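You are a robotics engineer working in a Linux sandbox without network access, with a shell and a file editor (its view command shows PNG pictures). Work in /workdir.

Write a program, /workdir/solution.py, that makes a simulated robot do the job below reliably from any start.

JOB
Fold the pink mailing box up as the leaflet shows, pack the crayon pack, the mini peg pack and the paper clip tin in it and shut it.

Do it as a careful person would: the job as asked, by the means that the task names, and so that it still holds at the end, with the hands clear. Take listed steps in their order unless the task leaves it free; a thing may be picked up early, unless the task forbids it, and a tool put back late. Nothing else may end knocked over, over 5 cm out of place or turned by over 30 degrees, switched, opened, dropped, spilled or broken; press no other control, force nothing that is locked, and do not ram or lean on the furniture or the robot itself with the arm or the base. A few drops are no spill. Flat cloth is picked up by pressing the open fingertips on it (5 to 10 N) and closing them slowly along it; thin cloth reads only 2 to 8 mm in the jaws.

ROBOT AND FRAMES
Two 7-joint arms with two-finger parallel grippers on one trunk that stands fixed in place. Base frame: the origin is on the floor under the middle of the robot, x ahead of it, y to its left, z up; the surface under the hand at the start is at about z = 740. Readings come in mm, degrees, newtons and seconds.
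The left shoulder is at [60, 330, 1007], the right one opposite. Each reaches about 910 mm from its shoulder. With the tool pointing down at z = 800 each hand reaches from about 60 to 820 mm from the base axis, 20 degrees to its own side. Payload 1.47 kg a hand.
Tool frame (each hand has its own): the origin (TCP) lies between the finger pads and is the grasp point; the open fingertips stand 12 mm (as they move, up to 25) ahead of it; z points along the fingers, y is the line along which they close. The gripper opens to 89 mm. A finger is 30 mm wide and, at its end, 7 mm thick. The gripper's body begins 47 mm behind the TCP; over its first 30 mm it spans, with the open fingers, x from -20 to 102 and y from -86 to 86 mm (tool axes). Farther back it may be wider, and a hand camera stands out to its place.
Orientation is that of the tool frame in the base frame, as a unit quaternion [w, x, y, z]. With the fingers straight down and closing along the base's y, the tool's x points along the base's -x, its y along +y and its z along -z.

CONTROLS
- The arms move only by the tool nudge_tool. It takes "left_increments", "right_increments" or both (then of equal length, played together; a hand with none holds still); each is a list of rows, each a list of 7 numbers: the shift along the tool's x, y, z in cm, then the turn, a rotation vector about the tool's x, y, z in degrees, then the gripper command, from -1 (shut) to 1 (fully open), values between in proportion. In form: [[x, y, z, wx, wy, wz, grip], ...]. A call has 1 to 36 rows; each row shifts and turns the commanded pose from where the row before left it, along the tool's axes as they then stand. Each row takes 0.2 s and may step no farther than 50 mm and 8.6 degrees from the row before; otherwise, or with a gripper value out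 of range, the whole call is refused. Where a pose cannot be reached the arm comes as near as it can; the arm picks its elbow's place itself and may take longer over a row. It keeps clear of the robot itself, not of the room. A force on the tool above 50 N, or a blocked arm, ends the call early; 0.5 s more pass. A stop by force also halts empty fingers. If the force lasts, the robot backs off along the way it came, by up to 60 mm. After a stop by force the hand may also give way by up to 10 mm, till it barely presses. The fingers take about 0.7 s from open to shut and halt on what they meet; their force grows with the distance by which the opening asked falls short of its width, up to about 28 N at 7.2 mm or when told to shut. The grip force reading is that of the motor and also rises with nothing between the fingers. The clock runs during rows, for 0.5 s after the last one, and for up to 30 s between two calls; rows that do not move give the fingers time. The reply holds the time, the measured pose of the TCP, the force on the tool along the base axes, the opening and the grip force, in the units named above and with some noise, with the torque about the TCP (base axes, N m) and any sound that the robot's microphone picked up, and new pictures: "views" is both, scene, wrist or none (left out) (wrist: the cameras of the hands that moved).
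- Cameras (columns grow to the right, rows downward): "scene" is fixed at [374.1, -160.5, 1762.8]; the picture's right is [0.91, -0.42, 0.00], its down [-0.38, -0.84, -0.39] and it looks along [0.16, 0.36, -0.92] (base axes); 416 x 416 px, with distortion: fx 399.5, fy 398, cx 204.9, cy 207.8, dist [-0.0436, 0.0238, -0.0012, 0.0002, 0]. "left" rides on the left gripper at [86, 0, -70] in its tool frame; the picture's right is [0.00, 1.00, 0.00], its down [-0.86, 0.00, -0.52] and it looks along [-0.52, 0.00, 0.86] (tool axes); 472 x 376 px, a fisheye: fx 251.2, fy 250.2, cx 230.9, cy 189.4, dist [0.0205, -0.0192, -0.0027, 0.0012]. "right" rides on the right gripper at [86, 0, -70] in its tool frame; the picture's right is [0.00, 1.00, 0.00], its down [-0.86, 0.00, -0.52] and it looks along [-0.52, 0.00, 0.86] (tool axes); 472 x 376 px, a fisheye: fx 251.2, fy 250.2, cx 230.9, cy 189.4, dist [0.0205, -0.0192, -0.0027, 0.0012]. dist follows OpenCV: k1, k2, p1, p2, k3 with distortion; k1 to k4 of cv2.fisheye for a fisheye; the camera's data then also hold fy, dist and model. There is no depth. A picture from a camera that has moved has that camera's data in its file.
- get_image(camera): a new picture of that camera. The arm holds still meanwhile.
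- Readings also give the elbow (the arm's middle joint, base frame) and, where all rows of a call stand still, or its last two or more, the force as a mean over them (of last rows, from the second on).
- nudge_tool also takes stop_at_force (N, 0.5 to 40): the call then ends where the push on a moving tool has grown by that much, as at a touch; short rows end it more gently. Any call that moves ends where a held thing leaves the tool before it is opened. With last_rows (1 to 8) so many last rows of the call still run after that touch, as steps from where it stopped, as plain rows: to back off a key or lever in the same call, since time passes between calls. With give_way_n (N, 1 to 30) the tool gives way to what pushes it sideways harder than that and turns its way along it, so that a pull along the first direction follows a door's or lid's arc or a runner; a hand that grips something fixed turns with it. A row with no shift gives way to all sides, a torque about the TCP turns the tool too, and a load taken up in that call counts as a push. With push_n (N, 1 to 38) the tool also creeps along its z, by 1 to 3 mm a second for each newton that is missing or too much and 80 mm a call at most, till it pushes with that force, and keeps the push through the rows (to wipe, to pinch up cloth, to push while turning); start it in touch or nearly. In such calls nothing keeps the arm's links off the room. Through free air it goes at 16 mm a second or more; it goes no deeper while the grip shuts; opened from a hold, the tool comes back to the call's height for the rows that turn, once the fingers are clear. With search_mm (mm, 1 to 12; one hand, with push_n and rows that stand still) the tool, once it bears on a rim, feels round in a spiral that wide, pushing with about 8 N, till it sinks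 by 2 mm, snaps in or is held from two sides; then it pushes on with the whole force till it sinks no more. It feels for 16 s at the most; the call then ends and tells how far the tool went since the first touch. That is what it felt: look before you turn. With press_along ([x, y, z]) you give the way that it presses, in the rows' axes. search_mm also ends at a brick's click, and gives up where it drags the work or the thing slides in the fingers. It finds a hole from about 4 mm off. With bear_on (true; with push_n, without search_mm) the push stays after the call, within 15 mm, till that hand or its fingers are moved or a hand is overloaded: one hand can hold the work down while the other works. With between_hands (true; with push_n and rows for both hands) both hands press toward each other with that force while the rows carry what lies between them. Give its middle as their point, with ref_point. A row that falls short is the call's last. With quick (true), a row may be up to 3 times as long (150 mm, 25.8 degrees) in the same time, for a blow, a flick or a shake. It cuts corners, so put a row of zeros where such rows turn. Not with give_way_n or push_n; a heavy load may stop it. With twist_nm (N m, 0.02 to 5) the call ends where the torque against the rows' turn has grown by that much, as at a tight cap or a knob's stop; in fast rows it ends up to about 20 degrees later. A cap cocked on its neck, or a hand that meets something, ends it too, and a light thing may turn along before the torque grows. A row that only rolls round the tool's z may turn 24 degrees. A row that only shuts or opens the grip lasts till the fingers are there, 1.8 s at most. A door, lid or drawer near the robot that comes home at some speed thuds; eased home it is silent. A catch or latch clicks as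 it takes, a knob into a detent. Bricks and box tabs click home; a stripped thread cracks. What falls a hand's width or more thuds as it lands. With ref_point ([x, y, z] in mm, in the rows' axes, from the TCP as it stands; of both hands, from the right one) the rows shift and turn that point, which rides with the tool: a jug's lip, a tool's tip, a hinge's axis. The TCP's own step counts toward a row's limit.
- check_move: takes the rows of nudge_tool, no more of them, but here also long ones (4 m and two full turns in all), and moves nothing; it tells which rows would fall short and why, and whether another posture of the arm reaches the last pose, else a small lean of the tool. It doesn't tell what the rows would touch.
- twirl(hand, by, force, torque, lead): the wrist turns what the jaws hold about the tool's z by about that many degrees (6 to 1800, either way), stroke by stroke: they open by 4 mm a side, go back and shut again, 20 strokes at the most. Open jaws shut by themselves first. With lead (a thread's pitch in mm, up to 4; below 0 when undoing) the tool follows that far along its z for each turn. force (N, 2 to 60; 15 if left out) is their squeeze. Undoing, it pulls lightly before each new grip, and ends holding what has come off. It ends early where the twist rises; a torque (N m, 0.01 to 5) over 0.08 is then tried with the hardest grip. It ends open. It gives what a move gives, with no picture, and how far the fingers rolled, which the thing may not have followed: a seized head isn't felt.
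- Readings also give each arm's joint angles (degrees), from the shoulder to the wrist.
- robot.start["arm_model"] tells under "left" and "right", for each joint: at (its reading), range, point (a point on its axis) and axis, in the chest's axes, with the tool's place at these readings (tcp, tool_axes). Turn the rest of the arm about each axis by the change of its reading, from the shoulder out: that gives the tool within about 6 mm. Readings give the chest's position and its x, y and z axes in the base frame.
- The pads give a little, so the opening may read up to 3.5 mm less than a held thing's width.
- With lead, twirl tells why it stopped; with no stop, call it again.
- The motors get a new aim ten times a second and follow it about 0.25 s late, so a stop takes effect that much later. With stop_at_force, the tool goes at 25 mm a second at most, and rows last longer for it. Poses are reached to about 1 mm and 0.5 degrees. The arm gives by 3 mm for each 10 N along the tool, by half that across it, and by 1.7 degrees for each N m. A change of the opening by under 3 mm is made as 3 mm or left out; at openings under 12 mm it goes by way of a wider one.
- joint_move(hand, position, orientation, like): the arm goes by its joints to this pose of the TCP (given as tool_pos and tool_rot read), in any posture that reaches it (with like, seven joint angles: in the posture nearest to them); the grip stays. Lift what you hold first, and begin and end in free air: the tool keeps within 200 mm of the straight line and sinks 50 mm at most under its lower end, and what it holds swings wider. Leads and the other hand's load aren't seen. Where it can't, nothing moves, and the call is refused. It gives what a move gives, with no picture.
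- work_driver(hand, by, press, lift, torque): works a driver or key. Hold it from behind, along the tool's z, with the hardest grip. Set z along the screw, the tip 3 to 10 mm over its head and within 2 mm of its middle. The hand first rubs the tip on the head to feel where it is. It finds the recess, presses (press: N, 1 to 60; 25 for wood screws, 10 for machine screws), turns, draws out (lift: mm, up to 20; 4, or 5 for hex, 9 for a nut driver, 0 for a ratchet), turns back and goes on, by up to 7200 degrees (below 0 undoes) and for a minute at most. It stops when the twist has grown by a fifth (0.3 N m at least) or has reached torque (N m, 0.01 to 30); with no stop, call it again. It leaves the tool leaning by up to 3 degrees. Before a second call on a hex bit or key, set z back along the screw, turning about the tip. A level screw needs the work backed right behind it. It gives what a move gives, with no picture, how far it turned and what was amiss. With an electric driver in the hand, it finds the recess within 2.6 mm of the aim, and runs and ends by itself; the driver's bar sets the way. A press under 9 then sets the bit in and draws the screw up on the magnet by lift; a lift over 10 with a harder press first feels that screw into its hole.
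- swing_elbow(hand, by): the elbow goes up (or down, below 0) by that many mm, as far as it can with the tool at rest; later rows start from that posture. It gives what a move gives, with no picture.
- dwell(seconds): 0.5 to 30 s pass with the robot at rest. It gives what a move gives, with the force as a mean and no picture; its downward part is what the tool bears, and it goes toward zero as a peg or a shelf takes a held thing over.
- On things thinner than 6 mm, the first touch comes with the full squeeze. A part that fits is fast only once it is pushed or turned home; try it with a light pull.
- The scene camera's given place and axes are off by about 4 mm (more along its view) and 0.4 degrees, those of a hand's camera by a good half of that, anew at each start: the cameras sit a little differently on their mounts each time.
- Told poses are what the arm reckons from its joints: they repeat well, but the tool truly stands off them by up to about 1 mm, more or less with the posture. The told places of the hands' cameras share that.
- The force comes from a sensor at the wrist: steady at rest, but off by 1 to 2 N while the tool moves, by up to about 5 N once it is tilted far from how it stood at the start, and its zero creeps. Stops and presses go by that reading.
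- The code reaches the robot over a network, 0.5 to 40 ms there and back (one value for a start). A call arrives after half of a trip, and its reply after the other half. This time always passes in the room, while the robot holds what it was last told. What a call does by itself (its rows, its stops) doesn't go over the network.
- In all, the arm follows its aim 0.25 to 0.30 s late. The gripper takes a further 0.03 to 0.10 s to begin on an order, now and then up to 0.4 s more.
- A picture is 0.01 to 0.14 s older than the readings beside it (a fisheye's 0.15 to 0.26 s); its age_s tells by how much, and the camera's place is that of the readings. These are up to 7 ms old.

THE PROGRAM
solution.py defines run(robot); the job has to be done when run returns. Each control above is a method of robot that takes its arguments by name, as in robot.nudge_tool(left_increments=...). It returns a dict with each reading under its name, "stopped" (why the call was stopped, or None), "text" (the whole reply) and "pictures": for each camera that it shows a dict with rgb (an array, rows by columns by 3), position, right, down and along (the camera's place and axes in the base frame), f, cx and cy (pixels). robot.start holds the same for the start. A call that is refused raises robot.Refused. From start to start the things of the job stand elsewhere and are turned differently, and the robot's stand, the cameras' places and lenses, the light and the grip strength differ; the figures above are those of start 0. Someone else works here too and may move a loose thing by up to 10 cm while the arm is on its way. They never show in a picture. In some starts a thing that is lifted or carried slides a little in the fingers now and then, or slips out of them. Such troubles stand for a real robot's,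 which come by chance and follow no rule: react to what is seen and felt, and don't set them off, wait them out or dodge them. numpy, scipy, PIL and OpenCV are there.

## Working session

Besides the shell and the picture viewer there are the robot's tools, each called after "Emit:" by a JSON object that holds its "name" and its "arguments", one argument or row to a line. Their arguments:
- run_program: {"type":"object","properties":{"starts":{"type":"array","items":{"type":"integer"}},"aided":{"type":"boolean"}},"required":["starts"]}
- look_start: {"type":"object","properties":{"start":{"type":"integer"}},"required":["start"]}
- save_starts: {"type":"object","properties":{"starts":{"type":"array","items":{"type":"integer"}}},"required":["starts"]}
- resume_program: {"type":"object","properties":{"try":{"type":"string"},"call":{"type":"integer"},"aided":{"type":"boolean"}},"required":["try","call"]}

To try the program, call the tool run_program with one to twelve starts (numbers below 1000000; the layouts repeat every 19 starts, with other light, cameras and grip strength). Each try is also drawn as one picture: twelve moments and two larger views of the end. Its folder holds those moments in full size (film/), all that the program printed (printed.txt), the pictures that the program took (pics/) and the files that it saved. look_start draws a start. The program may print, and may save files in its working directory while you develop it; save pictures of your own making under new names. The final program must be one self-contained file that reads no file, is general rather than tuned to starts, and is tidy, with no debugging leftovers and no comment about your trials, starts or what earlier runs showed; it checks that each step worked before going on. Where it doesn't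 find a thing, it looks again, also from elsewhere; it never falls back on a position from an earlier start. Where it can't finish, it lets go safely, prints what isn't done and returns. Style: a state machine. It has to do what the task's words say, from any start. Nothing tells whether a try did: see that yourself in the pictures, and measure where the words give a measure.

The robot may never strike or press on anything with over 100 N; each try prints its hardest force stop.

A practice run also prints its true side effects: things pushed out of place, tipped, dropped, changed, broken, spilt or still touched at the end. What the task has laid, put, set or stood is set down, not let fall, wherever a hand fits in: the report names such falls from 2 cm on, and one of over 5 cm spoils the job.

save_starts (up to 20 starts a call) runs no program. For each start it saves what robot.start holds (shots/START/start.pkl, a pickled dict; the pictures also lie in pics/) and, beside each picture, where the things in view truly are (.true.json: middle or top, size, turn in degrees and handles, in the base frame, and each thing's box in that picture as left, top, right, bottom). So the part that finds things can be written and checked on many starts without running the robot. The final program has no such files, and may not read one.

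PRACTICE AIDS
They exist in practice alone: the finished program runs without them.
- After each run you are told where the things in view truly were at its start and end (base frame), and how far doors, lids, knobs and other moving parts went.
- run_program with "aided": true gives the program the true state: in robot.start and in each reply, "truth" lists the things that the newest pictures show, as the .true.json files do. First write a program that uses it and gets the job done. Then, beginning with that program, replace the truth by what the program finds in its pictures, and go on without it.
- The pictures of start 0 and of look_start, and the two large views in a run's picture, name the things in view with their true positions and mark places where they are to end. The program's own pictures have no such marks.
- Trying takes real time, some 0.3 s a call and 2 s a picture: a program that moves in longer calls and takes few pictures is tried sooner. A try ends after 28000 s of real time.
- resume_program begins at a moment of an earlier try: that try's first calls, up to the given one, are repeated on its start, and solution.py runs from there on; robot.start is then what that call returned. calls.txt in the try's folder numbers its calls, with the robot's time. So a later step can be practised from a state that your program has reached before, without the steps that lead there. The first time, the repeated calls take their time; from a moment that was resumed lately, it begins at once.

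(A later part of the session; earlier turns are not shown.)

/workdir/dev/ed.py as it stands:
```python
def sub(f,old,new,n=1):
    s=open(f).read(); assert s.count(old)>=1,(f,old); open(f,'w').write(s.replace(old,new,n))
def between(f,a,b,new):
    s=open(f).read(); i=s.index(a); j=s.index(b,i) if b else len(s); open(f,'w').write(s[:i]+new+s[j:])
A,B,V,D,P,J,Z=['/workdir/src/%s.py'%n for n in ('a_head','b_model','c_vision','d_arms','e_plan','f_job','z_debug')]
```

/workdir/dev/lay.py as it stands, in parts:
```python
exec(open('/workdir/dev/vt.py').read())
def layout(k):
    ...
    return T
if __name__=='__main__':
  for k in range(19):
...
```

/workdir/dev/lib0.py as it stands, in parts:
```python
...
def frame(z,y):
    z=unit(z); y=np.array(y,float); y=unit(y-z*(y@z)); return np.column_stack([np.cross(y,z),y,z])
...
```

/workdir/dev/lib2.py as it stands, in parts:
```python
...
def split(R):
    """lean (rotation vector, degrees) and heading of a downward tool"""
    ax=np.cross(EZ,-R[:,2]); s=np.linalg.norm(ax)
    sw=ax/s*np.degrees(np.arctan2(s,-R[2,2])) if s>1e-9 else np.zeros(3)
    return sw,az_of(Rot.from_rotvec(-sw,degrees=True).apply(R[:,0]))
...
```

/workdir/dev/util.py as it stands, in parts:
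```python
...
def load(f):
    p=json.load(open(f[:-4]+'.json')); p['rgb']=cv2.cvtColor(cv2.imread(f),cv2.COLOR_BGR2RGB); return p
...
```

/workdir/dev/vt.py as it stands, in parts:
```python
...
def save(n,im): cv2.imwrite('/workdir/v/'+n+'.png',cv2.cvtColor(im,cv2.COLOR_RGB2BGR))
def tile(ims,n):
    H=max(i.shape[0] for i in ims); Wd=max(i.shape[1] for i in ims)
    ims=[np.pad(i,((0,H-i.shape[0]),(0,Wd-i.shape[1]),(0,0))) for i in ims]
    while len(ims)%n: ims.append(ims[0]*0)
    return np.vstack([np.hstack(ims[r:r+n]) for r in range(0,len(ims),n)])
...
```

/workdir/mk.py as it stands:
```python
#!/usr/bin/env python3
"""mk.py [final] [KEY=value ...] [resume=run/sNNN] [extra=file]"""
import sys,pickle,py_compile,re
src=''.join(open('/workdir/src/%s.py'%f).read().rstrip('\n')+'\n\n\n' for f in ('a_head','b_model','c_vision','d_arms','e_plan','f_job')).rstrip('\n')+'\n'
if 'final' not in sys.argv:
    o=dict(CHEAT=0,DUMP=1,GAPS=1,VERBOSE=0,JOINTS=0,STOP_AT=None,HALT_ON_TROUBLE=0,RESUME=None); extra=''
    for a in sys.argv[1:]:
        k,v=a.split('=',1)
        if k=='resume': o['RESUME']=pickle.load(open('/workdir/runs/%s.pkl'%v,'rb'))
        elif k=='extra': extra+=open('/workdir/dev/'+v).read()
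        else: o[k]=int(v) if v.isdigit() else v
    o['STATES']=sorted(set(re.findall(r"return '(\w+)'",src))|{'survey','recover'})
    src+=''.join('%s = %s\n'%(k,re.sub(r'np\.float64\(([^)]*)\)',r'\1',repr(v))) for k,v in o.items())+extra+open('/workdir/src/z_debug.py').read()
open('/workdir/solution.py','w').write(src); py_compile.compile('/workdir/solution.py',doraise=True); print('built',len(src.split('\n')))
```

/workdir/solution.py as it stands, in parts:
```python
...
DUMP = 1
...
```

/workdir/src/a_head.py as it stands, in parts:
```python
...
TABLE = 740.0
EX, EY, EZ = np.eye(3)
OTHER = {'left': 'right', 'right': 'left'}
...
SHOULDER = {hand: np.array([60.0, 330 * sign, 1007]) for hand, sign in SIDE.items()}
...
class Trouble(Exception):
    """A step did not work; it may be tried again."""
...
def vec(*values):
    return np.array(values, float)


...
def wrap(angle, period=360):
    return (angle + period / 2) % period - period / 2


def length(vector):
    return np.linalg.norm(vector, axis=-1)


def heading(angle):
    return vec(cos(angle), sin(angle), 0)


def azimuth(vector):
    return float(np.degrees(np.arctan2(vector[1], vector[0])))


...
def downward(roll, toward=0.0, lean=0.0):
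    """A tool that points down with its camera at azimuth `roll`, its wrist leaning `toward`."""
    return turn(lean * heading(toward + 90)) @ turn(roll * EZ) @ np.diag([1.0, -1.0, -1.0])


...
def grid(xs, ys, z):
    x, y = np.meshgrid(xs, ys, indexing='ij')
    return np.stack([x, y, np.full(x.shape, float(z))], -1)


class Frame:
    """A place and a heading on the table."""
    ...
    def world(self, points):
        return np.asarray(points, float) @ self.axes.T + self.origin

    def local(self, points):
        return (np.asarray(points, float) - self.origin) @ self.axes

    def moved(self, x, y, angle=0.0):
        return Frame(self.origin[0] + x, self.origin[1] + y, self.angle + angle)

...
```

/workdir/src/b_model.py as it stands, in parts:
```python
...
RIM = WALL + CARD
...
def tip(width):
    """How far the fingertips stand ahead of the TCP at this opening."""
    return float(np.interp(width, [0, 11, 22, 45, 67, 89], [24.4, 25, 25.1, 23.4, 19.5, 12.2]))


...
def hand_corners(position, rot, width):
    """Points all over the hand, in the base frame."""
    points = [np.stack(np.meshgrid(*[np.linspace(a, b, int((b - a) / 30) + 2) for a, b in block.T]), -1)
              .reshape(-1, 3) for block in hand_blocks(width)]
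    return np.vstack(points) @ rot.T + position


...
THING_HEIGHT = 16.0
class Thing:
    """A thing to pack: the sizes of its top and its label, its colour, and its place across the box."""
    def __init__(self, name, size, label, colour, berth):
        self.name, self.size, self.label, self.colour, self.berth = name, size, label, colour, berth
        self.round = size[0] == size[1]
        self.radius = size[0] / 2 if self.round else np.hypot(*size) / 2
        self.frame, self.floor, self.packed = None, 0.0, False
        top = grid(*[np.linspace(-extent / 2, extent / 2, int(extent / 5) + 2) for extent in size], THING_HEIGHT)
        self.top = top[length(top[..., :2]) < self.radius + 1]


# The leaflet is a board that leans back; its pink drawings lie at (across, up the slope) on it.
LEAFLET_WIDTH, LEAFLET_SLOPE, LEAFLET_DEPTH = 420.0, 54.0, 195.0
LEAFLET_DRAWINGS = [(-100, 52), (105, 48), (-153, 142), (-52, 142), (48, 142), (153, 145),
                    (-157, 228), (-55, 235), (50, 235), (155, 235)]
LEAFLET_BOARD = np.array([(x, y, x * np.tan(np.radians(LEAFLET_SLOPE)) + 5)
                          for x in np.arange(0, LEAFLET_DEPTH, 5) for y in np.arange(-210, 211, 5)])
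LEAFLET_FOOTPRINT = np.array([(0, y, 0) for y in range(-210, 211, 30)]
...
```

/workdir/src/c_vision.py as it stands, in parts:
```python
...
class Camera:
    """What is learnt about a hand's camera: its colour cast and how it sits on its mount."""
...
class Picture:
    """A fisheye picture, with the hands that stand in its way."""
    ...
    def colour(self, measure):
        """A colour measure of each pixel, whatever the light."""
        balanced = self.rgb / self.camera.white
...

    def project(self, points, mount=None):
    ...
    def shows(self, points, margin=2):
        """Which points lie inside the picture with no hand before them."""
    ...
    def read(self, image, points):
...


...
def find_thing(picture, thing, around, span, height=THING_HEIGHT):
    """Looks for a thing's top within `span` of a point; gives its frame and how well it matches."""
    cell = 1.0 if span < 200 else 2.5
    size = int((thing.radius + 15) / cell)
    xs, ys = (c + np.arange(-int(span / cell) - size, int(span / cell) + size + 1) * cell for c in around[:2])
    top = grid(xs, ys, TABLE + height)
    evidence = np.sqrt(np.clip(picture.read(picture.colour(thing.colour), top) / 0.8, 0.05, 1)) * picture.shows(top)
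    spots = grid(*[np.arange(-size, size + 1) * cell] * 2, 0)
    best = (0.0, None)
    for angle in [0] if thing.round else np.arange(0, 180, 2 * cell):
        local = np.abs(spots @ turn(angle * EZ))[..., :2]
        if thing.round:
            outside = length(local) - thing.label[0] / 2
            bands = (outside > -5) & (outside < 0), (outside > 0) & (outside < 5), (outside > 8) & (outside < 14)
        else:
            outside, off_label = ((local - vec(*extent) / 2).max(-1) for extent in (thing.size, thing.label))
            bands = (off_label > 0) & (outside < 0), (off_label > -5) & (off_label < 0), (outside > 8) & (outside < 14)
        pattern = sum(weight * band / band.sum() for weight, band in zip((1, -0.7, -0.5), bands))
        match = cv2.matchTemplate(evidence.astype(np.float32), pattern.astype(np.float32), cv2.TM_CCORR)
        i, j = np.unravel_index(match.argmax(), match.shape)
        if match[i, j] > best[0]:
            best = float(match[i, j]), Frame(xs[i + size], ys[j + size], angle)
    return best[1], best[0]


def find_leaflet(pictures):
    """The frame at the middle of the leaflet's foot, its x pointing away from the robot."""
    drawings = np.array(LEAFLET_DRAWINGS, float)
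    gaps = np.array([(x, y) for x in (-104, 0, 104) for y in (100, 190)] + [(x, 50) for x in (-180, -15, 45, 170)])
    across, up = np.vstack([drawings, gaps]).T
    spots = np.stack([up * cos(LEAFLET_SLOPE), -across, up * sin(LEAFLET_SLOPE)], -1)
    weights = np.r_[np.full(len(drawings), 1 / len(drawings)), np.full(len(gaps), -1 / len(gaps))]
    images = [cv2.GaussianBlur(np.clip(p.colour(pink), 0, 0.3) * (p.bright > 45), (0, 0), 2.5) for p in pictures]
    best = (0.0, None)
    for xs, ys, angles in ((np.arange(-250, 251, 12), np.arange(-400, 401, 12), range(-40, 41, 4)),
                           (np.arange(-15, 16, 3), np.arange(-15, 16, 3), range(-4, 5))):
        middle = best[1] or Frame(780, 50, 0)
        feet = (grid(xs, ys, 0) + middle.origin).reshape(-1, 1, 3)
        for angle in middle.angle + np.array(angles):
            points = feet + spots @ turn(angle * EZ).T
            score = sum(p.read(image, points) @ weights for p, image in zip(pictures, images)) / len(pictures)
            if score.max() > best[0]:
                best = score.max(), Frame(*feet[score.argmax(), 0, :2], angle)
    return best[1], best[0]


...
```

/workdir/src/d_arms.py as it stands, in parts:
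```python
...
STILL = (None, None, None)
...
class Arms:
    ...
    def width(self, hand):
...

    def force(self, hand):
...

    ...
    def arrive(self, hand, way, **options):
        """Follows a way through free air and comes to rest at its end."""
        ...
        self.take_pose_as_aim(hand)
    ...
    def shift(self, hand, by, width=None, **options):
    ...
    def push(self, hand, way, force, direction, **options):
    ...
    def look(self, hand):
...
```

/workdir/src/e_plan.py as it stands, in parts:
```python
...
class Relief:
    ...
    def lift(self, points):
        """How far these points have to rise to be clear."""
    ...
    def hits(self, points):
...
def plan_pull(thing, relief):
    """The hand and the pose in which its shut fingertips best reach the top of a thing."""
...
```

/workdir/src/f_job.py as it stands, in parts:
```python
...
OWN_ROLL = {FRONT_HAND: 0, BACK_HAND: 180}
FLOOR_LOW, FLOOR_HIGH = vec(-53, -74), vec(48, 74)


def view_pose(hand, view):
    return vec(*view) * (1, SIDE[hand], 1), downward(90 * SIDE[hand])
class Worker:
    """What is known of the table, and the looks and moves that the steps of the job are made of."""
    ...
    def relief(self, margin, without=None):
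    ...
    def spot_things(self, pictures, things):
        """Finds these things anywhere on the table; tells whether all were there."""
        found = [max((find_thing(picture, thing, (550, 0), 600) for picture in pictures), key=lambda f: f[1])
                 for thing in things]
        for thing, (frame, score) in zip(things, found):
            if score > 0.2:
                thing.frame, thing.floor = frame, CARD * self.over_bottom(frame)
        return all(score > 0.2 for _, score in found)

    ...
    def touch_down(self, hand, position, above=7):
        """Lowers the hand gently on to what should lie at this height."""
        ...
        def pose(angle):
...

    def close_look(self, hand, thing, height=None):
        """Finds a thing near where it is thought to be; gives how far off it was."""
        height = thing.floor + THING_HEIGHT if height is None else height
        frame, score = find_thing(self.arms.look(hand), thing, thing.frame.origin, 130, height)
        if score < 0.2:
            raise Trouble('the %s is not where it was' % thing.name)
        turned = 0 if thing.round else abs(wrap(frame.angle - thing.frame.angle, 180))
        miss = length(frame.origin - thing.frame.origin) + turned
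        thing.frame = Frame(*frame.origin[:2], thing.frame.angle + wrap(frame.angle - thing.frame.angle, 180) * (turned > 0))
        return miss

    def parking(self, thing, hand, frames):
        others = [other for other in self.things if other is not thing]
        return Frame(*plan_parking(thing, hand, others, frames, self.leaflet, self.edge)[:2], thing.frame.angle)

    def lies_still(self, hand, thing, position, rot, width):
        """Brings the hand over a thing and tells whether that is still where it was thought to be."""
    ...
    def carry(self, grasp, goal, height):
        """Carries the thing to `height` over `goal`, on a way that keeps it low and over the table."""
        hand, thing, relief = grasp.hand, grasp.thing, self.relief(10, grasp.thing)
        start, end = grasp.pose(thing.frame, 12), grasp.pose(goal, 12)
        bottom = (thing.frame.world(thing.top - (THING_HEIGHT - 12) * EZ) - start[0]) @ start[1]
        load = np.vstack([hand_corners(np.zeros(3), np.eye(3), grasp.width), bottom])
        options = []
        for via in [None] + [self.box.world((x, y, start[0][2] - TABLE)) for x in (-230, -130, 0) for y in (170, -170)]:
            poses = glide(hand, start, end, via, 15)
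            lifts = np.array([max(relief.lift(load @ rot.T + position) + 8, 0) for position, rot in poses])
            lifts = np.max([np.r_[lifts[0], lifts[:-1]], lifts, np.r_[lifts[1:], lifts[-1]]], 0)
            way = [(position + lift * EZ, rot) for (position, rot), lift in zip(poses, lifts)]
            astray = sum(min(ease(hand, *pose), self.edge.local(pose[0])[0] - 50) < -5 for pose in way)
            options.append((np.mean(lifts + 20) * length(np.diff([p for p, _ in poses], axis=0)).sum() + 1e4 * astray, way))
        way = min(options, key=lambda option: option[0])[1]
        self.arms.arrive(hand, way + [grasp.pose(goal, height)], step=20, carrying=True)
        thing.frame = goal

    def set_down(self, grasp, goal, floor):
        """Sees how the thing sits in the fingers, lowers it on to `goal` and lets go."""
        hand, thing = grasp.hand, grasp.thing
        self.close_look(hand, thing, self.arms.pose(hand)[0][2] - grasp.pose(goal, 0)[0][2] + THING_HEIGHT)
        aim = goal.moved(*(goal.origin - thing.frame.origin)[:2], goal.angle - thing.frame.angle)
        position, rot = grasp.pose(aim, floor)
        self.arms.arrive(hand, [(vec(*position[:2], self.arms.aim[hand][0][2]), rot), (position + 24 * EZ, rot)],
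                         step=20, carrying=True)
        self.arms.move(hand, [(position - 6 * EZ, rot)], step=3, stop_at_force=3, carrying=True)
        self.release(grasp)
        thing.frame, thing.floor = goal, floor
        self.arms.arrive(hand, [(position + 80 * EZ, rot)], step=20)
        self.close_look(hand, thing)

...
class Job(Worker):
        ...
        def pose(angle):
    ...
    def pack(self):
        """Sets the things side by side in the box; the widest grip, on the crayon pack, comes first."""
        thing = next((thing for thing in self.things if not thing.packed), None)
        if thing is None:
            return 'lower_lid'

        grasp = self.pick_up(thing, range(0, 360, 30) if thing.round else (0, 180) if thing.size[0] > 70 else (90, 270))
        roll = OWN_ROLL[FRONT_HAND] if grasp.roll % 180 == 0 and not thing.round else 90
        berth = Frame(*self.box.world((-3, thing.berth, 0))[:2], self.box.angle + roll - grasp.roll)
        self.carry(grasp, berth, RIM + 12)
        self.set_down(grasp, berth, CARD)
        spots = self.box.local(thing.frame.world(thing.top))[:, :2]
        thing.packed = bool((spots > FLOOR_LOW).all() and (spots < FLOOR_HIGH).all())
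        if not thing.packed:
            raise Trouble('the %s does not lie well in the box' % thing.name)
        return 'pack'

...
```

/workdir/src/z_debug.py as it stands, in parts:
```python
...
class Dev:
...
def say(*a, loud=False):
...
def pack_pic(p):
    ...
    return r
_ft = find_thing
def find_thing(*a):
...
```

Emit:
{"name": "resume_program", "arguments": {
  "try": "061_start2",
  "call": 330,
  "aided": true
}}

```text
start 2: the program ran to its end; ended at 740 s after 21 calls; force stops 0; side effects: none; picture: runs/062_start2/film.png
truly, at the start (base frame, mm): pink mailing box middle [573.0, 132.0, 741.0], turned 7.0 degrees; crayon pack middle [728.0, -230.0, 748.0], turned -30.0 degrees; pink mailing box inside top [573.0, 134.0, 743.0], turned 7.0 degrees; mini peg pack middle [802.0, 112.0, 748.0], turned 176.0 degrees; paper clip tin middle [769.0, -43.0, 748.0], turned 158.0 degrees; pink mailing box left back ear middle [449.0, 210.0, 741.0], turned to 0.0 degrees (shut 90.0, open 0.0); pink mailing box left side middle [461.0, 118.0, 741.0], turned to -0.0 degrees (shut 90.0, open 0.0); pink mailing box left front ear middle [472.0, 26.0, 741.0], turned to -0.0 degrees (shut 90.0, open 0.0); pink mailing box left lid wing middle [449.0, 303.0, 741.0], turned to 0.0 degrees (shut 90.0, open 0.0); pink mailing box back wall middle [561.0, 225.0, 741.0], turned to -0.0 degrees (shut 90.0, open 0.0); pink mailing box inner wall middle [592.0, -19.0, 741.0], turned to -0.0 degrees (shut 90.0, open 0.0); pink mailing box wall top middle [588.0, 10.0, 741.0], turned to -0.0 degrees (shut 90.0, open 0.0); pink mailing box front wall middle [584.0, 40.0, 741.0], turned to -0.0 degrees (shut 90.0, open 0.0); pink mailing box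 lid middle [550.0, 312.0, 741.0], turned to -0.0 degrees (shut 90.0, open 0.0); pink mailing box right back ear middle [674.0, 238.0, 741.0], turned to 0.0 degrees (shut 90.0, open 0.0); pink mailing box right side middle [685.0, 146.0, 741.0], turned to -0.0 degrees (shut 90.0, open 0.0)
truly, at the end (base frame, mm): pink mailing box middle [472.0, -43.0, 741.0], turned -2.0 degrees; crayon pack middle [476.0, -38.0, 751.0], turned -91.0 degrees; pink mailing box inside top [472.0, -41.0, 743.0], turned -2.0 degrees; mini peg pack middle [520.0, -47.0, 751.0], turned -94.0 degrees; paper clip tin middle [423.0, -38.0, 751.0], turned 155.0 degrees; pink mailing box left side middle [385.0, -40.0, 768.0], turned to 88.7 degrees (shut 90.0, open 0.0); pink mailing box left back ear middle [416.0, 22.0, 769.0], turned to 90.7 degrees (shut 90.0, open 0.0); pink mailing box wall top middle [469.0, -107.0, 795.0], turned to 78.7 degrees (shut 90.0, open 0.0); pink mailing box inner wall middle [469.0, -103.0, 770.0], turned to 100.4 degrees (shut 90.0, open 0.0); pink mailing box front wall middle [469.0, -110.0, 768.0], turned to 89.6 degrees (shut 90.0, open 0.0); pink mailing box back wall middle [475.0, 45.0, 757.0], turned to 34.7 degrees (shut 90.0, open 0.0); pink mailing box right back ear middle [531.0, 18.0, 768.0], turned to 89.9 degrees (shut 90.0, open 0.0); pink mailing box left lid wing middle [393.0, 112.0, 825.0], turned to 83.3 degrees (shut 90.0, open 0.0); pink mailing box right side middle [558.0, -47.0, 768.0], turned to 90.7 degrees (shut 90.0, open 0.0); pink mailing box lid middle [478.0, 118.0, 807.0], turned to 0.1 degrees (shut 90.0, open 0.0); pink mailing box right lid wing middle [559.0, 106.0, 825.0], turned to 91.2 degrees (shut 90.0, open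 0.0)
truly, parts that move: pink mailing box left back ear turns from 90 (shut) to 0 (open) degrees: 0 at the start, 0 to 90.7 on the way, 90.7 at the end; pink mailing box left side turns from 90 (shut) to 0 (open) degrees: -0 at the start, -0 to 88.7 on the way, 88.7 at the end; pink mailing box left front ear turns from 90 (shut) to 0 (open) degrees: -0 at the start, -0 to -0 on the way, -0 at the end; pink mailing box left lid wing turns from 90 (shut) to 0 (open) degrees: 0 at the start, 0 to 83.3 on the way, 83.3 at the end; pink mailing box back wall turns from 90 (shut) to 0 (open) degrees: -0 at the start, -0 to 34.9 on the way, 34.7 at the end; pink mailing box inner wall turns from 90 (shut) to 0 (open) degrees: -0 at the start, -0 to 100.4 on the way, 100.4 at the end; pink mailing box wall top turns from 90 (shut) to 0 (open) degrees: -0 at the start, -0 to 78.7 on the way, 78.7 at the end; pink mailing box front wall turns from 90 (shut) to 0 (open) degrees: -0 at the start, -0 to 89.6 on the way, 89.6 at the end
351 END lower_lid t=739 S+=91 S-=89 FE+=90 FE-=90 BE+=90 BE-=91 W+=91 W-=83 F=44 BW=35 FW=90 WT=79 IW=100
```

```bash
cd /workdir && sed -E 's/S\+=.*//; s/ +/ /g' runs/062_start2/log.txt | cut -c1-150 | head -44
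```

```text
330 == pack t=697 
331 l [-381.1 -57.6 220.6] off 1 F [-0.6 -0.4 -0.1] w 88.7 
332 r [ -2.6 291.2 119.6] off 1 F [ 0.2 -1. 0.1] w 60.1 
333 look paper miss 6 score 0.29 err [-1. -1.] 0 in box [-12.7 297.8 8. ] tilt 0
334 r [ -7.9 289.7 73.8] off 1 F [ 0.2 -0.7 0.2] w 0.0 
335 r [ -7.8 289. 51.2] off 1 F [ 0.2 -0.8 -0.1] w 0.0 
336 r [ -8.9 289.6 44.1] off 8 F [ 0.4 -0.9 0.7] w 0.0 
337 r [ 31.8 207.2 44.2] off 4 F [-0.6 2. 6.9] w 0.0 
338 r [ 31.7 204.2 111.5] off 8 F [-0.1 -0.8 0.3] w 60.1 
339 look paper miss 4 score 0.37 err [-1. -1.] 0 in box [ 27.9 215.5 8. ] tilt 0
340 r [ 28.9 215. 100.6] off 1 F [ 0.4 -0.4 0.2] w 70.1 
341 look paper miss 0 score 0.40 err [-1. -1.] 0 in box [ 27.9 215.5 8. ] tilt 0
342 r [ 28.7 214.5 50.8] off 0 F [ 0.3 -0.7 0.5] w 70.1 
343 r [ 28.6 213.9 26. ] off 1 F [ 0.3 -0.5 0.2] w 70.1 
344 r [ 28.4 214. 26.3] off 1 F [ 0.4 -0.3 0.8] w 47.7 
345 r [ -2.5 -47.3 94.6] off 1 F [ 0.4 -0.4 -0.2] w 47.7 
346 look paper miss 2 score 0.42 err [1.1 0.2] 0 in box [ -1.8 -46.1 76. ] tilt 0
347 r [ -3.6 -48.4 52.5] off 1 F [ 0.4 -0.9 0.2] w 47.7 
348 r [ -3.3 -49.1 29.2] off 6 F [ 0.4 -0.6 1. ] w 47.7 
349 r [ -4.4 -49.8 29.3] off 1 F [ 0.5 -0.6 0.6] w 59.5 
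350 r [ -4.6 -49. 108.8] off 1 F [ 0.5 -0.5 0.3] w 59.5 
351 look paper miss 1 score 0.45 err [0.1 0.2] 0 in box [ -2.8 -48.1 11. ] tilt 0
351 == pack t=739 
351 END lower_lid t=739 
```

```bash
cd /workdir && cat > dev/x6.py <<'EOF'
def draw_near(self, thing):
    hand, (position, rot) = plan_pull(thing, self.relief(5, thing))
    before = thing.frame.origin
    if self.lies_still(hand, thing, position, rot, 60):
        position, goal = position + thing.frame.origin - before, self.parking(thing, hand, [self.box])
        self.arms.arrive(hand, [(position + 30 * EZ, rot, 0), STILL, STILL])
        self.touch_down(hand, position)
        d = (goal.origin - thing.frame.origin); d /= length(d)
        def rep(tag): say(tag, self.arms.pose(hand)[0], self.arms.force(hand), Dev.truth[thing.name]['centre'], Dev.truth[thing.name]['tilt'], self.arms.width(hand), self.arms.reply['text'].split('clock')[0][:200])
        rep('touch')
        self.arms.push(hand, [STILL] * 4, 8, -EZ, bear_on=True); rep('press')
        for k in range(2):
            self.arms.push(hand, [(self.arms.aim[hand][0] + 25 * d, None)], 8, -EZ, step=4, bear_on=True); rep('push')
        for k in range(2):
            self.arms.shift(hand, 25 * d - 3 * EZ, step=6); rep('plain')
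        self.arms.look('left')
        raise Halt
Worker.draw_near = draw_near
EOF
./mk.py resume=053_start2/s299 STOP_AT=lower_lid HALT_ON_TROUBLE=1 extra=x6.py
```

```text
built 1789
```

Emit:
{"name": "resume_program", "arguments": {
  "try": "060_start2",
  "call": 299,
  "aided": true
}}

```text
start 2: the program ran to its end; ended at 657 s after 14 calls; force stops 0; side effects: parcel pegs is still touched; picture: runs/063_start2/film.png
truly, at the start (base frame, mm): pink mailing box middle [573.0, 132.0, 741.0], turned 7.0 degrees; crayon pack middle [728.0, -230.0, 748.0], turned -30.0 degrees; pink mailing box inside top [573.0, 134.0, 743.0], turned 7.0 degrees; mini peg pack middle [802.0, 112.0, 748.0], turned 176.0 degrees; paper clip tin middle [769.0, -43.0, 748.0], turned 158.0 degrees; pink mailing box left back ear middle [449.0, 210.0, 741.0], turned to 0.0 degrees (shut 90.0, open 0.0); pink mailing box left side middle [461.0, 118.0, 741.0], turned to -0.0 degrees (shut 90.0, open 0.0); pink mailing box left front ear middle [472.0, 26.0, 741.0], turned to -0.0 degrees (shut 90.0, open 0.0); pink mailing box left lid wing middle [449.0, 303.0, 741.0], turned to 0.0 degrees (shut 90.0, open 0.0); pink mailing box back wall middle [561.0, 225.0, 741.0], turned to -0.0 degrees (shut 90.0, open 0.0); pink mailing box inner wall middle [592.0, -19.0, 741.0], turned to -0.0 degrees (shut 90.0, open 0.0); pink mailing box wall top middle [588.0, 10.0, 741.0], turned to -0.0 degrees (shut 90.0, open 0.0); pink mailing box front wall middle [584.0, 40.0, 741.0], turned to -0.0 degrees (shut 90.0, open 0.0); pink mailing box lid middle [550.0, 312.0, 741.0], turned to -0.0 degrees (shut 90.0, open 0.0); pink mailing box right back ear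 middle [674.0, 238.0, 741.0], turned to 0.0 degrees (shut 90.0, open 0.0); pink mailing box right side middle [685.0, 146.0, 741.0], turned to -0.0 degrees (shut 90.0, open 0.0)
truly, at the end (base frame, mm): pink mailing box middle [472.0, -42.0, 741.0], turned -2.0 degrees; crayon pack middle [476.0, -37.0, 751.0], turned -91.0 degrees; pink mailing box inside top [472.0, -40.0, 743.0], turned -2.0 degrees; mini peg pack middle [732.0, 131.0, 759.0], turned 177.0 degrees; paper clip tin middle [769.0, -43.0, 748.0], turned 158.0 degrees; pink mailing box right lid wing middle [558.0, 107.0, 825.0], turned to 91.3 degrees (shut 90.0, open 0.0); pink mailing box right back ear middle [530.0, 20.0, 768.0], turned to 89.9 degrees (shut 90.0, open 0.0); pink mailing box lid middle [477.0, 119.0, 807.0], turned to 0.2 degrees (shut 90.0, open 0.0); pink mailing box right side middle [558.0, -45.0, 768.0], turned to 90.8 degrees (shut 90.0, open 0.0); pink mailing box lid flap middle [479.0, 173.0, 864.0], turned to 43.7 degrees (shut 90.0, open 0.0); pink mailing box back wall middle [474.0, 47.0, 757.0], turned to 34.9 degrees (shut 90.0, open 0.0); box leaflet middle [958.0, 76.0, 873.0], turned -89.0 degrees; pink mailing box wall top middle [469.0, -105.0, 795.0], turned to 78.7 degrees (shut 90.0, open 0.0); pink mailing box front wall middle [469.0, -108.0, 768.0], turned to 89.6 degrees (shut 90.0, open 0.0); pink mailing box inner wall middle [470.0, -101.0, 770.0], turned to 100.4 degrees (shut 90.0, open 0.0); pink mailing box left back ear middle [416.0, 23.0, 769.0], turned to 90.7 degrees (shut 90.0, open 0.0)
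truly, parts that move: pink mailing box left back ear turns from 90 (shut) to 0 (open) degrees: 0 at the start, 0 to 90.7 on the way, 90.7 at the end; pink mailing box left side turns from 90 (shut) to 0 (open) degrees: -0 at the start, -0 to 88.7 on the way, 88.7 at the end; pink mailing box left front ear turns from 90 (shut) to 0 (open) degrees: -0 at the start, -0 to -0 on the way, -0 at the end; pink mailing box left lid wing turns from 90 (shut) to 0 (open) degrees: 0 at the start, 0 to 83.3 on the way, 83.3 at the end; pink mailing box back wall turns from 90 (shut) to 0 (open) degrees: -0 at the start, -0 to 34.9 on the way, 34.9 at the end; pink mailing box inner wall turns from 90 (shut) to 0 (open) degrees: -0 at the start, -0 to 100.4 on the way, 100.4 at the end; pink mailing box wall top turns from 90 (shut) to 0 (open) degrees: -0 at the start, -0 to 78.7 on the way, 78.7 at the end; pink mailing box front wall turns from 90 (shut) to 0 (open) degrees: -0 at the start, -0 to 89.6 on the way, 89.6 at the end
313 END pack t=656 S+=91 S-=89 FE+=90 FE-=90 BE+=90 BE-=91 W+=91 W-=83 F=44 BW=35 FW=90 WT=79 IW=100
```

```bash
cd /workdir && sed -E 's/S\+=.*//; s/ +/ /g' runs/063_start2/log.txt | cut -c1-250 | head -44
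```

```text
299 == pack t=634 
302 look mini p miss 13 score 0.43 err [0. 1.5] 0 in box [-169. 324.1 8. ] tilt 0
304 look mini p miss 0 score 0.43 err [0. 1.5] 0 in box [-169. 324.1 8. ] tilt 0
307 touch [794.1 115.7 783.6] [ 0.4 -0.4 1.3] [802.0, 112.0, 748.0] 0 0.0 
308 press [794.8 115.4 783.3] [-1.8 0.3 7.3] [803.0, 112.0, 748.0] 0 0.0 
309 push [773.7 121. 783.5] [ 2.7 -0.1 8.2] [784.0, 117.0, 748.0] 0 0.0 
310 push [749.4 126.9 783.4] [ 3. -0.9 7.8] [762.0, 122.0, 748.0] 0 0.0 
311 plain [726.7 133.2 783.4] [ 4. -1. 10.7] [745.0, 128.0, 748.0] 0 0.0 
312 plain [700.6 138.3 780.7] [-0.4 -2.1 12.5] [732.0, 131.0, 759.0] 21 0.0 
313 END pack t=656 
```

```bash
cd /workdir && python3 - <<'EOF'
exec(open('dev/ed.py').read())
between(P,"    for hand, lean, swerve in product(OTHER, range(0, 61, 10)","        if not relief.hits(hand_corners(*pose, 0)):",'''    for hand, lean, swerve in product(OTHER, range(10, 61, 10), (0, 30, -30)):
        toward = azimuth(SHOULDER[hand] - thing.frame.origin) + swerve - thing.frame.angle
        point = (thing.floor + THING_HEIGHT) * EZ - 4 * heading(toward)
        pose = thing.frame.pose(point, downward(toward + 180, toward, lean), (-15, 0, tip(0)))
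''')
between(J,"            position, goal = position + thing.frame.origin - before","            self.close_look(hand, thing)\n\n    def pick_up",'''            position = position + thing.frame.origin - before
            pull = self.parking(thing, hand, [self.box]).origin - thing.frame.origin
            pull *= 110 / max(length(pull), 110)
            self.arms.arrive(hand, [(position + 30 * EZ, rot, 0), STILL, STILL])
            self.touch_down(hand, position)
            self.arms.push(hand, [STILL] * 4 + [(self.arms.aim[hand][0] + pull, None)], 7, -EZ, step=4)
            self.arms.arrive(hand, [(self.arms.aim[hand][0] + 75 * EZ, None), (None, None, 60), STILL], step=20)
            thing.frame = thing.frame.moved(*pull[:2])
''')
EOF
cat > dev/tv.py <<'EOF'
exec(open('/workdir/dev/vt.py').read())
def loadt(f):
    d=pickle.load(open(f,'rb')); p=d['pics'][0]; c=Camera(); c.white=p['white']; c.mount=p['mount'].copy()
    d['picture']=Picture(p['data'],c,p['hands']); return d
THINGS={t.name:t for t in [Thing('crayon pack', (92, 44), (82, 31), teal, 4),Thing('mini peg pack', (62, 40), (55, 28.5), yellow, 51),Thing('paper clip tin', (48, 48), (40, 40), purple, -47)]}
if __name__=='__main__':
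    ims=[]
    for f in sys.argv[1:]:
        d=loadt('/workdir/runs/'+f+'.pkl'); p=d['picture']; t=d['truth']; c=t['centre']
        top=grid(c[0]+np.arange(-70,70,.5),c[1]+np.arange(-70,70,.5),c[2]+8)
        px=p.project(top).astype(np.float32); im=cv2.remap(np.asarray(p.data['rgb']),px,None,cv2.INTER_CUBIC)
        th=THINGS[d['thing']]; ev=np.sqrt(np.clip(p.read(p.colour(th.colour),top)/0.8,0.05,1))*p.shows(top)
        ims.append(np.vstack([im,np.repeat((ev*255).astype(np.uint8)[...,None],3,2)]))
    save('a',tile(ims,5))
EOF
ls runs/053_start7/t*.pkl runs/053_start2/t*.pkl runs/06[12]_start2/t*.pkl | tr '\n' ' '; python3 dev/tv.py 053_start7/t309 053_start7/t323 053_start7/t336 053_start2/t293 061_start2/t324 2>&1 | tail -1;  python3 dev/tv.py 053_start7/t310 053_start7/t324 053_start7/t337 053_start2/t294 061_start2/t325
```

```text
runs/053_start2/t289.pkl runs/053_start2/t294.pkl runs/053_start2/t299.pkl runs/053_start2/t302.pkl runs/053_start2/t304.pkl runs/053_start2/t310.pkl runs/053_start2/t312.pkl runs/053_start2/t318.pkl runs/053_start2/t320.pkl runs/053_start2/t326.pkl runs/053_start2/t328.pkl runs/053_start2/t334.pkl runs/053_start2/t336.pkl runs/053_start2/t342.pkl runs/053_start7/t297.pkl runs/053_start7/t303.pkl runs/053_start7/t305.pkl runs/053_start7/t310.pkl runs/053_start7/t315.pkl runs/053_start7/t318.pkl runs/053_start7/t324.pkl runs/053_start7/t329.pkl runs/053_start7/t332.pkl runs/053_start7/t337.pkl runs/053_start7/t342.pkl runs/061_start2/t302.pkl runs/061_start2/t304.pkl runs/061_start2/t310.pkl runs/061_start2/t312.pkl runs/061_start2/t318.pkl runs/061_start2/t320.pkl runs/061_start2/t325.pkl runs/061_start2/t330.pkl runs/061_start2/t333.pkl runs/061_start2/t339.pkl runs/061_start2/t341.pkl runs/061_start2/t346.pkl runs/061_start2/t351.pkl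 runs/062_start2/t333.pkl runs/062_start2/t339.pkl runs/062_start2/t341.pkl runs/062_start2/t346.pkl runs/062_start2/t351.pkl FileNotFoundError: [Errno 2] No such file or directory: '/workdir/runs/053_start7/t309.pkl'
```

View /workdir/v/a.png

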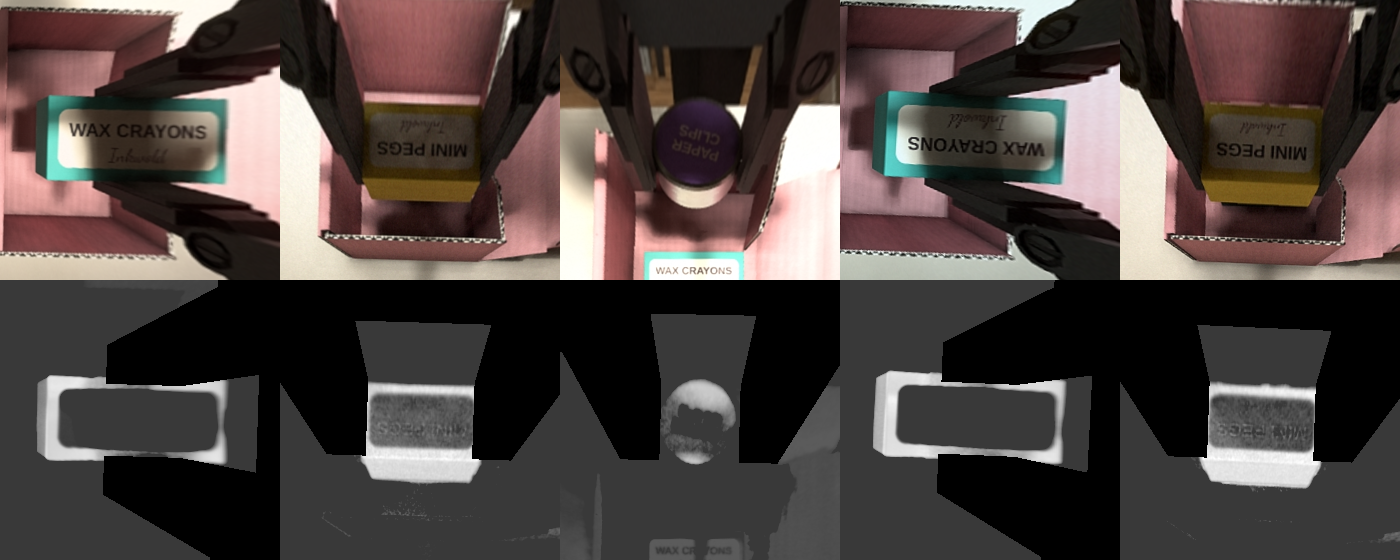

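```bash
cd /workdir && python3 - <<'EOF'
exec(open('dev/ed.py').read())
sub(V,"""    evidence = np.sqrt(np.clip(picture.read(picture.colour(thing.colour), top) / 0.8, 0.05, 1)) * picture.shows(top)
""","""    colour = np.sqrt(np.clip(picture.read(picture.colour(thing.colour), top) / 0.8, 0.05, 1))
    evidence = (colour - 0.6) * picture.shows(top)
""")
EOF
cat > dev/te.py <<'EOF'
exec(open('/workdir/dev/tv.py').read().split("if __name__")[0])
from multiprocessing import Pool
def one(f):
    d=loadt(f); t=d['truth']
    if not t: return None
    th=THINGS[d['thing']]; held=d['height']>30; c=vec(*t['centre']); 
    if held:
        hs=np.arange(4,-17,-2)+d['height']; rs=[find_thing(d['picture'],th,d['around'],25,h) for h in hs]; k=int(np.argmax([r[1] for r in rs])); fr,sc=rs[k]; dh=hs[k]-(c[2]+8-TABLE)
    else: fr,sc=find_thing(d['picture'],th,d['around'],d['span'],d['height']); dh=0
    return f.split('runs/')[1][:-4],th.name[:5],held,fr.origin[:2]-c[:2],0 if th.round else wrap(fr.angle-t['yaw'],180),sc,dh
if __name__=='__main__':
    fs=sorted(sum([glob.glob('/workdir/runs/'+p+'/t*.pkl') for p in sys.argv[1].split(',')],[]))
    R=[r for r in Pool(2).map(one,fs) if r]
    for held in (0,1):
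        for n in ('crayo','mini ','paper'):
            rs=[r for r in R if r[1]==n and r[2]==held]
            if not rs: continue
            E=np.array([length(r[3]) for r in rs]); S=np.array([r[5] for r in rs])
            print(n,'held' if held else 'rest',len(rs),'err mean %.1f max %.1f'%(E.mean(),E.max()),'ang max %.0f'%max(abs(r[4]) for r in rs),'score %.2f..%.2f'%(S.min(),S.max()),'dh',[round(r[6]) for r in rs] if held else '')
            for r in rs:
                if length(r[3])>3: print('    ',r[0],r[3],'%.2f'%r[5],r[6])
EOF
time python3 dev/te.py '053*,06[12]*'; cat dev/vo.py; python3 dev/vo.py '053*' | tail -20
```

```text
crayo rest 8 err mean 1.7 max 2.7 ang max 1 score 0.47..0.56 dh 
mini  rest 20 err mean 0.9 max 2.0 ang max 2 score 0.52..0.59 dh 
paper rest 10 err mean 1.2 max 2.3 ang max 0 score 0.41..0.57 dh 
crayo held 3 err mean 3.2 max 5.0 ang max 2 score 0.41..0.49 dh [-3, -4, -4]
     053_start17/t064 [-3.  4.] 0.49 -2.9739130434782055
mini  held 2 err mean 4.7 max 5.4 ang max 2 score 0.36..0.38 dh [-6, -5]
     053_start7/t324 [-5.3 -0.9] 0.36 -5.6863636363635806
     061_start2/t325 [-4. -0.] 0.38 -4.886363636363626
paper held 3 err mean 9.9 max 25.4 ang max 0 score 0.16..0.28 dh [-16, 1, 1]
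     053_start7/t337 [  1.7 -25.4] 0.16 -15.768181818181802
exec(open('/workdir/dev/vt.py').read())
things=[Thing('crayon pack',(92,44),(82,31),teal,4),Thing('mini peg pack',(62,40),(55,28.5),yellow,51),Thing('paper clip tin',(48,48),(40,40),purple,-47)]
for run in sorted(sum([glob.glob('/workdir/runs/'+p) for p in sys.argv[1].split(',')],[])):
    if not os.path.exists(run+'/m01.pkl'): continue
    d=loadm(run+'/m01.pkl'); T=pickle.load(open(sorted(glob.glob(run+'/s*.pkl'))[1],'rb'))['truth']; line=run[14:]
    for t in things:
        r=[find_thing(p,t,(550,0),600) for p in d['pictures']]; e=[length(f.origin[:2]-T[t.name]['centre'][:2]) if f else 999 for f,s in r]
        good=[s for (f,s),x in zip(r,e) if x<25]; bad=[s for (f,s),x in zip(r,e) if x>=25]; k=np.argmax([s for f,s in r])
        line+=' | %s good %.2f bad %.2f err %.0f'%(t.name[:3],max(good+[0]),max(bad+[0]),e[k])
    print(line,flush=True)
053_start17 | cra good 0.41 bad 0.15 err 4 | min good 0.46 bad 0.17 err 2 | pap good 0.41 bad 0.20 err 9
053_start2 | cra good 0.44 bad 0.16 err 6 | min good 0.39 bad 0.17 err 7 | pap good 0.39 bad 0.20 err 3
053_start7 | cra good 0.36 bad 0.16 err 11 | min good 0.44 bad 0.17 err 4 | pap good 0.44 bad 0.20 err 6
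real	0m37.147s
user	1m9.677s
sys	0m0.883s
```

```bash
cd /workdir && python3 - <<'EOF'
exec(open('dev/ed.py').read())
sub(V,"evidence = (colour - 0.6) * picture.shows(top)","evidence = (colour - 0.45) * picture.shows(top)")
sub(V,"def find_leaflet(pictures):",'''def fit_label(picture, thing, frame, heights):
    """The frame near this one, and the height, at which the rim of a thing's label stands out best."""
    colour, best = np.sqrt(np.clip(picture.colour(thing.colour), 0.02, 1)), (-np.inf,)
    for height, angle in product(heights, [0] if thing.round else range(-4, 5, 2)):
        turned = frame.moved(0, 0, angle)
        rim, out = turned.world(thing.rim + height * EZ), thing.out @ turned.axes.T
        seen = picture.shows(rim - 3 * out)
        shifts = grid(*[np.arange(-20, 21)] * 2, 0).reshape(-1, 1, 3)
        inside, outside = (picture.read(colour, shifts + (rim + off * out)[seen]) for off in (-1.2, 1.2))
        contrast = (inside - outside if thing.round else outside - inside).mean(1)
        if contrast.max() > best[0]:
            best = contrast.max(), turned.moved(*shifts[contrast.argmax(), 0, :2]), height
    return best[1], best[2], best[0]


def find_leaflet(pictures):''')
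sub(B,"        self.top = top[length(top[..., :2]) < self.radius + 1]\n","""        self.top = top[length(top[..., :2]) < self.radius + 1]
        half, along = vec(*label, 0) / 2, np.linspace(-0.75, 0.75, 10)
        if self.round:
            self.out = np.array([heading(angle) for angle in range(0, 360, 9)])
            self.rim = self.out * half
        else:
            self.out = np.repeat([EX, EY, -EX, -EY], len(along), 0)
            self.rim = (self.out + np.cross(self.out, EZ) * np.tile(along, 4)[:, None]) * half
""")
s=open('dev/te.py').read()
s=s.replace("""rs=[find_thing(d['picture'],th,d['around'],25,h) for h in hs]; k=int(np.argmax([r[1] for r in rs])); fr,sc=rs[k]; dh=hs[k]-(c[2]+8-TABLE)""","""fr,h,sc=fit_label(d['picture'],th,Frame(*d['around'][:2],t['yaw']),hs); dh=h-(c[2]+8-TABLE)""")
s=s.replace("d['height']); dh=0","d['height']); dh=0; fr,_,s2=fit_label(d['picture'],th,fr,[d['height']]); sc=s2 if 'L' in sys.argv else sc")
open('dev/te.py','w').write(s)
EOF
time python3 dev/te.py '053*,06[12]*' L
```

```text
crayo rest 8 err mean 1.8 max 2.7 ang max 1 score 0.37..0.44 dh 
mini  rest 20 err mean 0.9 max 1.5 ang max 1 score 0.30..0.41 dh 
paper rest 10 err mean 1.3 max 2.3 ang max 0 score 0.26..0.40 dh 
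crayo held 3 err mean 2.0 max 3.6 ang max 2 score 0.42..0.53 dh [-1, -2, -2]
     053_start17/t064 [-2.  3.] 0.53 -0.9739130434782055
mini  held 2 err mean 2.8 max 3.5 ang max 2 score 0.37..0.42 dh [-4, -3]
     053_start7/t324 [-3.3  1.1] 0.37 -3.6863636363635806
paper held 3 err mean 2.0 max 3.2 ang max 0 score 0.22..0.36 dh [0, 3, 1]
     061_start2/t346 [ 3.1 -0.8] 0.36 2.7318181818181984
real	0m26.831s
user	0m50.284s
sys	0m2.174s
```

```bash
cd /workdir && cat > dev/tl.py <<'EOF'
exec(open('/workdir/dev/tv.py').read().split("if __name__")[0])
fs=sorted(sum([glob.glob('/workdir/runs/'+p+'/t*.pkl') for p in sys.argv[1].split(',')],[]))
R={}
for f in fs:
    d=loadt(f); t=d['truth']; p=d['picture']
    if not t or t['tilt']>2: continue
    th=THINGS[d['thing']]; c=t['centre']; h=c[2]+8-TABLE; fr,_,_=fit_label(p,th,Frame(c[0],c[1],t['yaw']),[h])
    col=np.sqrt(np.clip(p.colour(th.colour),0.02,1)); rim,out=fr.world(th.rim+h*EZ),th.out@fr.axes.T; offs=np.arange(-3,3.01,.1)
    k=np.array([p.read(col,rim+(o+.7)*out)-p.read(col,rim+(o-.7)*out) for o in offs])*(-1 if th.round else 1)
    o=[offs[k[:,i*10:i*10+10].mean(1).argmax()] for i in range(4)]
    R.setdefault((th.name,h>30),[]).append((th.label[0]+o[0]+o[2],th.label[1]+o[1]+o[3]))
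for k,v in R.items(): print(k,len(v),np.median(v,0),np.std(v,0))
EOF
python3 dev/tl.py '053*,06[12]*'
```

```text
('crayon pack', False) 8 [80.1 30.1] [0.3 0.3]
('crayon pack', True) 3 [79.6 30.2] [0.4 0.2]
('mini peg pack', False) 20 [53.9 27. ] [0.2 0.2]
('mini peg pack', True) 2 [52.5 27. ] [0.2 0.2]
('paper clip tin', False) 10 [41.8 41.5] [0.4 0.4]
('paper clip tin', True) 3 [41.2 40.5] [0.9 0.5]
```

```bash
cd /workdir && python3 - <<'EOF'
exec(open('dev/ed.py').read())
for f in (J,'dev/tv.py','dev/vo.py'):
    s=open(f).read()
    for a,b in (('(82, 31)','(80, 30)'),('(55, 28.5)','(53.5, 27)'),('(40, 40)','(41.5, 41.5)')):
        s=s.replace(a,b).replace(a.replace(' ',''),b)
    open(f,'w').write(s)
between(J,"    def close_look(self","    def parking(",'''    def close_look(self, hand, thing):
        """Finds a thing near where it is thought to be; gives how far off it was."""
        before = thing.frame
        frame, score = find_thing(self.arms.look(hand), thing, before.origin, 130, thing.floor + THING_HEIGHT)
        if score < THING_SEEN:
            raise Trouble('the %s is not where it was' % thing.name)
        turned = 0 if thing.round else wrap(frame.angle - before.angle, 180)
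        thing.frame = Frame(*frame.origin[:2], before.angle + turned)
        return length(frame.origin - before.origin) + abs(turned)

''')
between(J,"        self.close_look(hand, thing, self.arms.pose(hand)","        self.arms.arrive(hand, [(vec(*position[:2], self",'''        height = self.arms.pose(hand)[0][2] - grasp.pose(goal, 0)[0][2] + THING_HEIGHT
        held, top, contrast = fit_label(self.arms.look(hand), thing, goal, height - np.arange(-2, 15, 2))
        if contrast < 0.1:
            raise Trouble('the %s is not in the fingers' % thing.name)
        aim = goal.moved(*(goal.origin - held.origin)[:2], goal.angle - held.angle)
        position, rot = grasp.pose(aim, floor + height - top)
''')
sub(J,"if score > 0.2:","if score > THING_SEEN:")
sub(J,"all(score > 0.2 for","all(score > THING_SEEN for")
sub(J,"relief.lift(load @ rot.T + position) + 8, 0)","relief.lift(load @ rot.T + position) + SLIDE, 0)")
sub(J,"self.carry(grasp, berth, RIM + 12)","self.carry(grasp, berth, RIM + SLIDE)")
sub(J,"FLOOR_LOW, FLOOR_HIGH = vec(-53, -74), vec(48, 74)\n","FLOOR_LOW, FLOOR_HIGH = vec(-53, -74), vec(48, 74)\nTHING_SEEN = 0.26\nSLIDE = 19.0  # how far a carried thing is kept above all else, as it may slide down in the fingers\n")
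sub(Z,"_ft = find_thing","""_fl = fit_label
def fit_label(p, th, frame, heights):
    r = _fl(p, th, frame, heights); t = Dev.truth.get(th.name) if th.name in Dev.fresh else None
    if DUMP: pickle.dump(dict(pics=[pack_pic(p)], thing=th.name, around=frame.origin, span=0, height=heights[1], truth=t), open('t%03d.pkl' % Dev.calls, 'wb'))
    say('  held', th.name[:6], 'off', frame.local(r[0].origin)[:2], 'drop %.0f contrast %.2f' % (heights[1] - r[1], r[2]), *(('err', r[0].origin[:2] - t['centre'][:2], '%.0f' % (r[1] + TABLE - 8 - t['centre'][2]), 'tilt', t['tilt']) if t else ()))
    return r
_ft = find_thing""")
EOF
python3 dev/te.py '053*,06[12]*'; python3 dev/vo.py '053*,049*'; ./mk.py HALT_ON_TROUBLE=0
```

```text
crayo rest 8 err mean 1.6 max 2.7 ang max 1 score 0.47..0.56 dh 
mini  rest 20 err mean 0.8 max 1.5 ang max 1 score 0.52..0.60 dh 
paper rest 10 err mean 1.3 max 2.3 ang max 0 score 0.38..0.54 dh 
crayo held 3 err mean 1.3 max 2.2 ang max 2 score 0.41..0.54 dh [1, 0, 0]
mini  held 2 err mean 1.3 max 1.7 ang max 2 score 0.37..0.42 dh [-2, -1]
paper held 3 err mean 1.2 max 1.9 ang max 0 score 0.22..0.36 dh [-2, -1, -1]
049_start0 | cra good 0.44 bad 0.00 err 5 | min good 0.46 bad 0.12 err 5 | pap good 0.48 bad 0.00 err 4
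049_start17 | cra good 0.40 bad 0.09 err 4 | min good 0.46 bad 0.13 err 2 | pap good 0.41 bad 0.10 err 9
049_start2 | cra good 0.43 bad 0.10 err 6 | min good 0.37 bad 0.14 err 7 | pap good 0.39 bad 0.10 err 4
049_start7 | cra good 0.33 bad 0.13 err 11 | min good 0.44 bad 0.10 err 4 | pap good 0.44 bad 0.10 err 6
053_start17 | cra good 0.40 bad 0.09 err 4 | min good 0.46 bad 0.12 err 2 | pap good 0.41 bad 0.10 err 9
053_start2 | cra good 0.43 bad 0.10 err 6 | min good 0.37 bad 0.14 err 7 | pap good 0.39 bad 0.10 err 4
053_start7 | cra good 0.34 bad 0.13 err 11 | min good 0.44 bad 0.10 err 4 | pap good 0.44 bad 0.10 err 6
built 1806
```

```bash
cd /workdir && sed -i 's/^THING_SEEN = 0.26/THING_SEEN = 0.23/' src/f_job.py && ./mk.py
```

```text
built 1806
```

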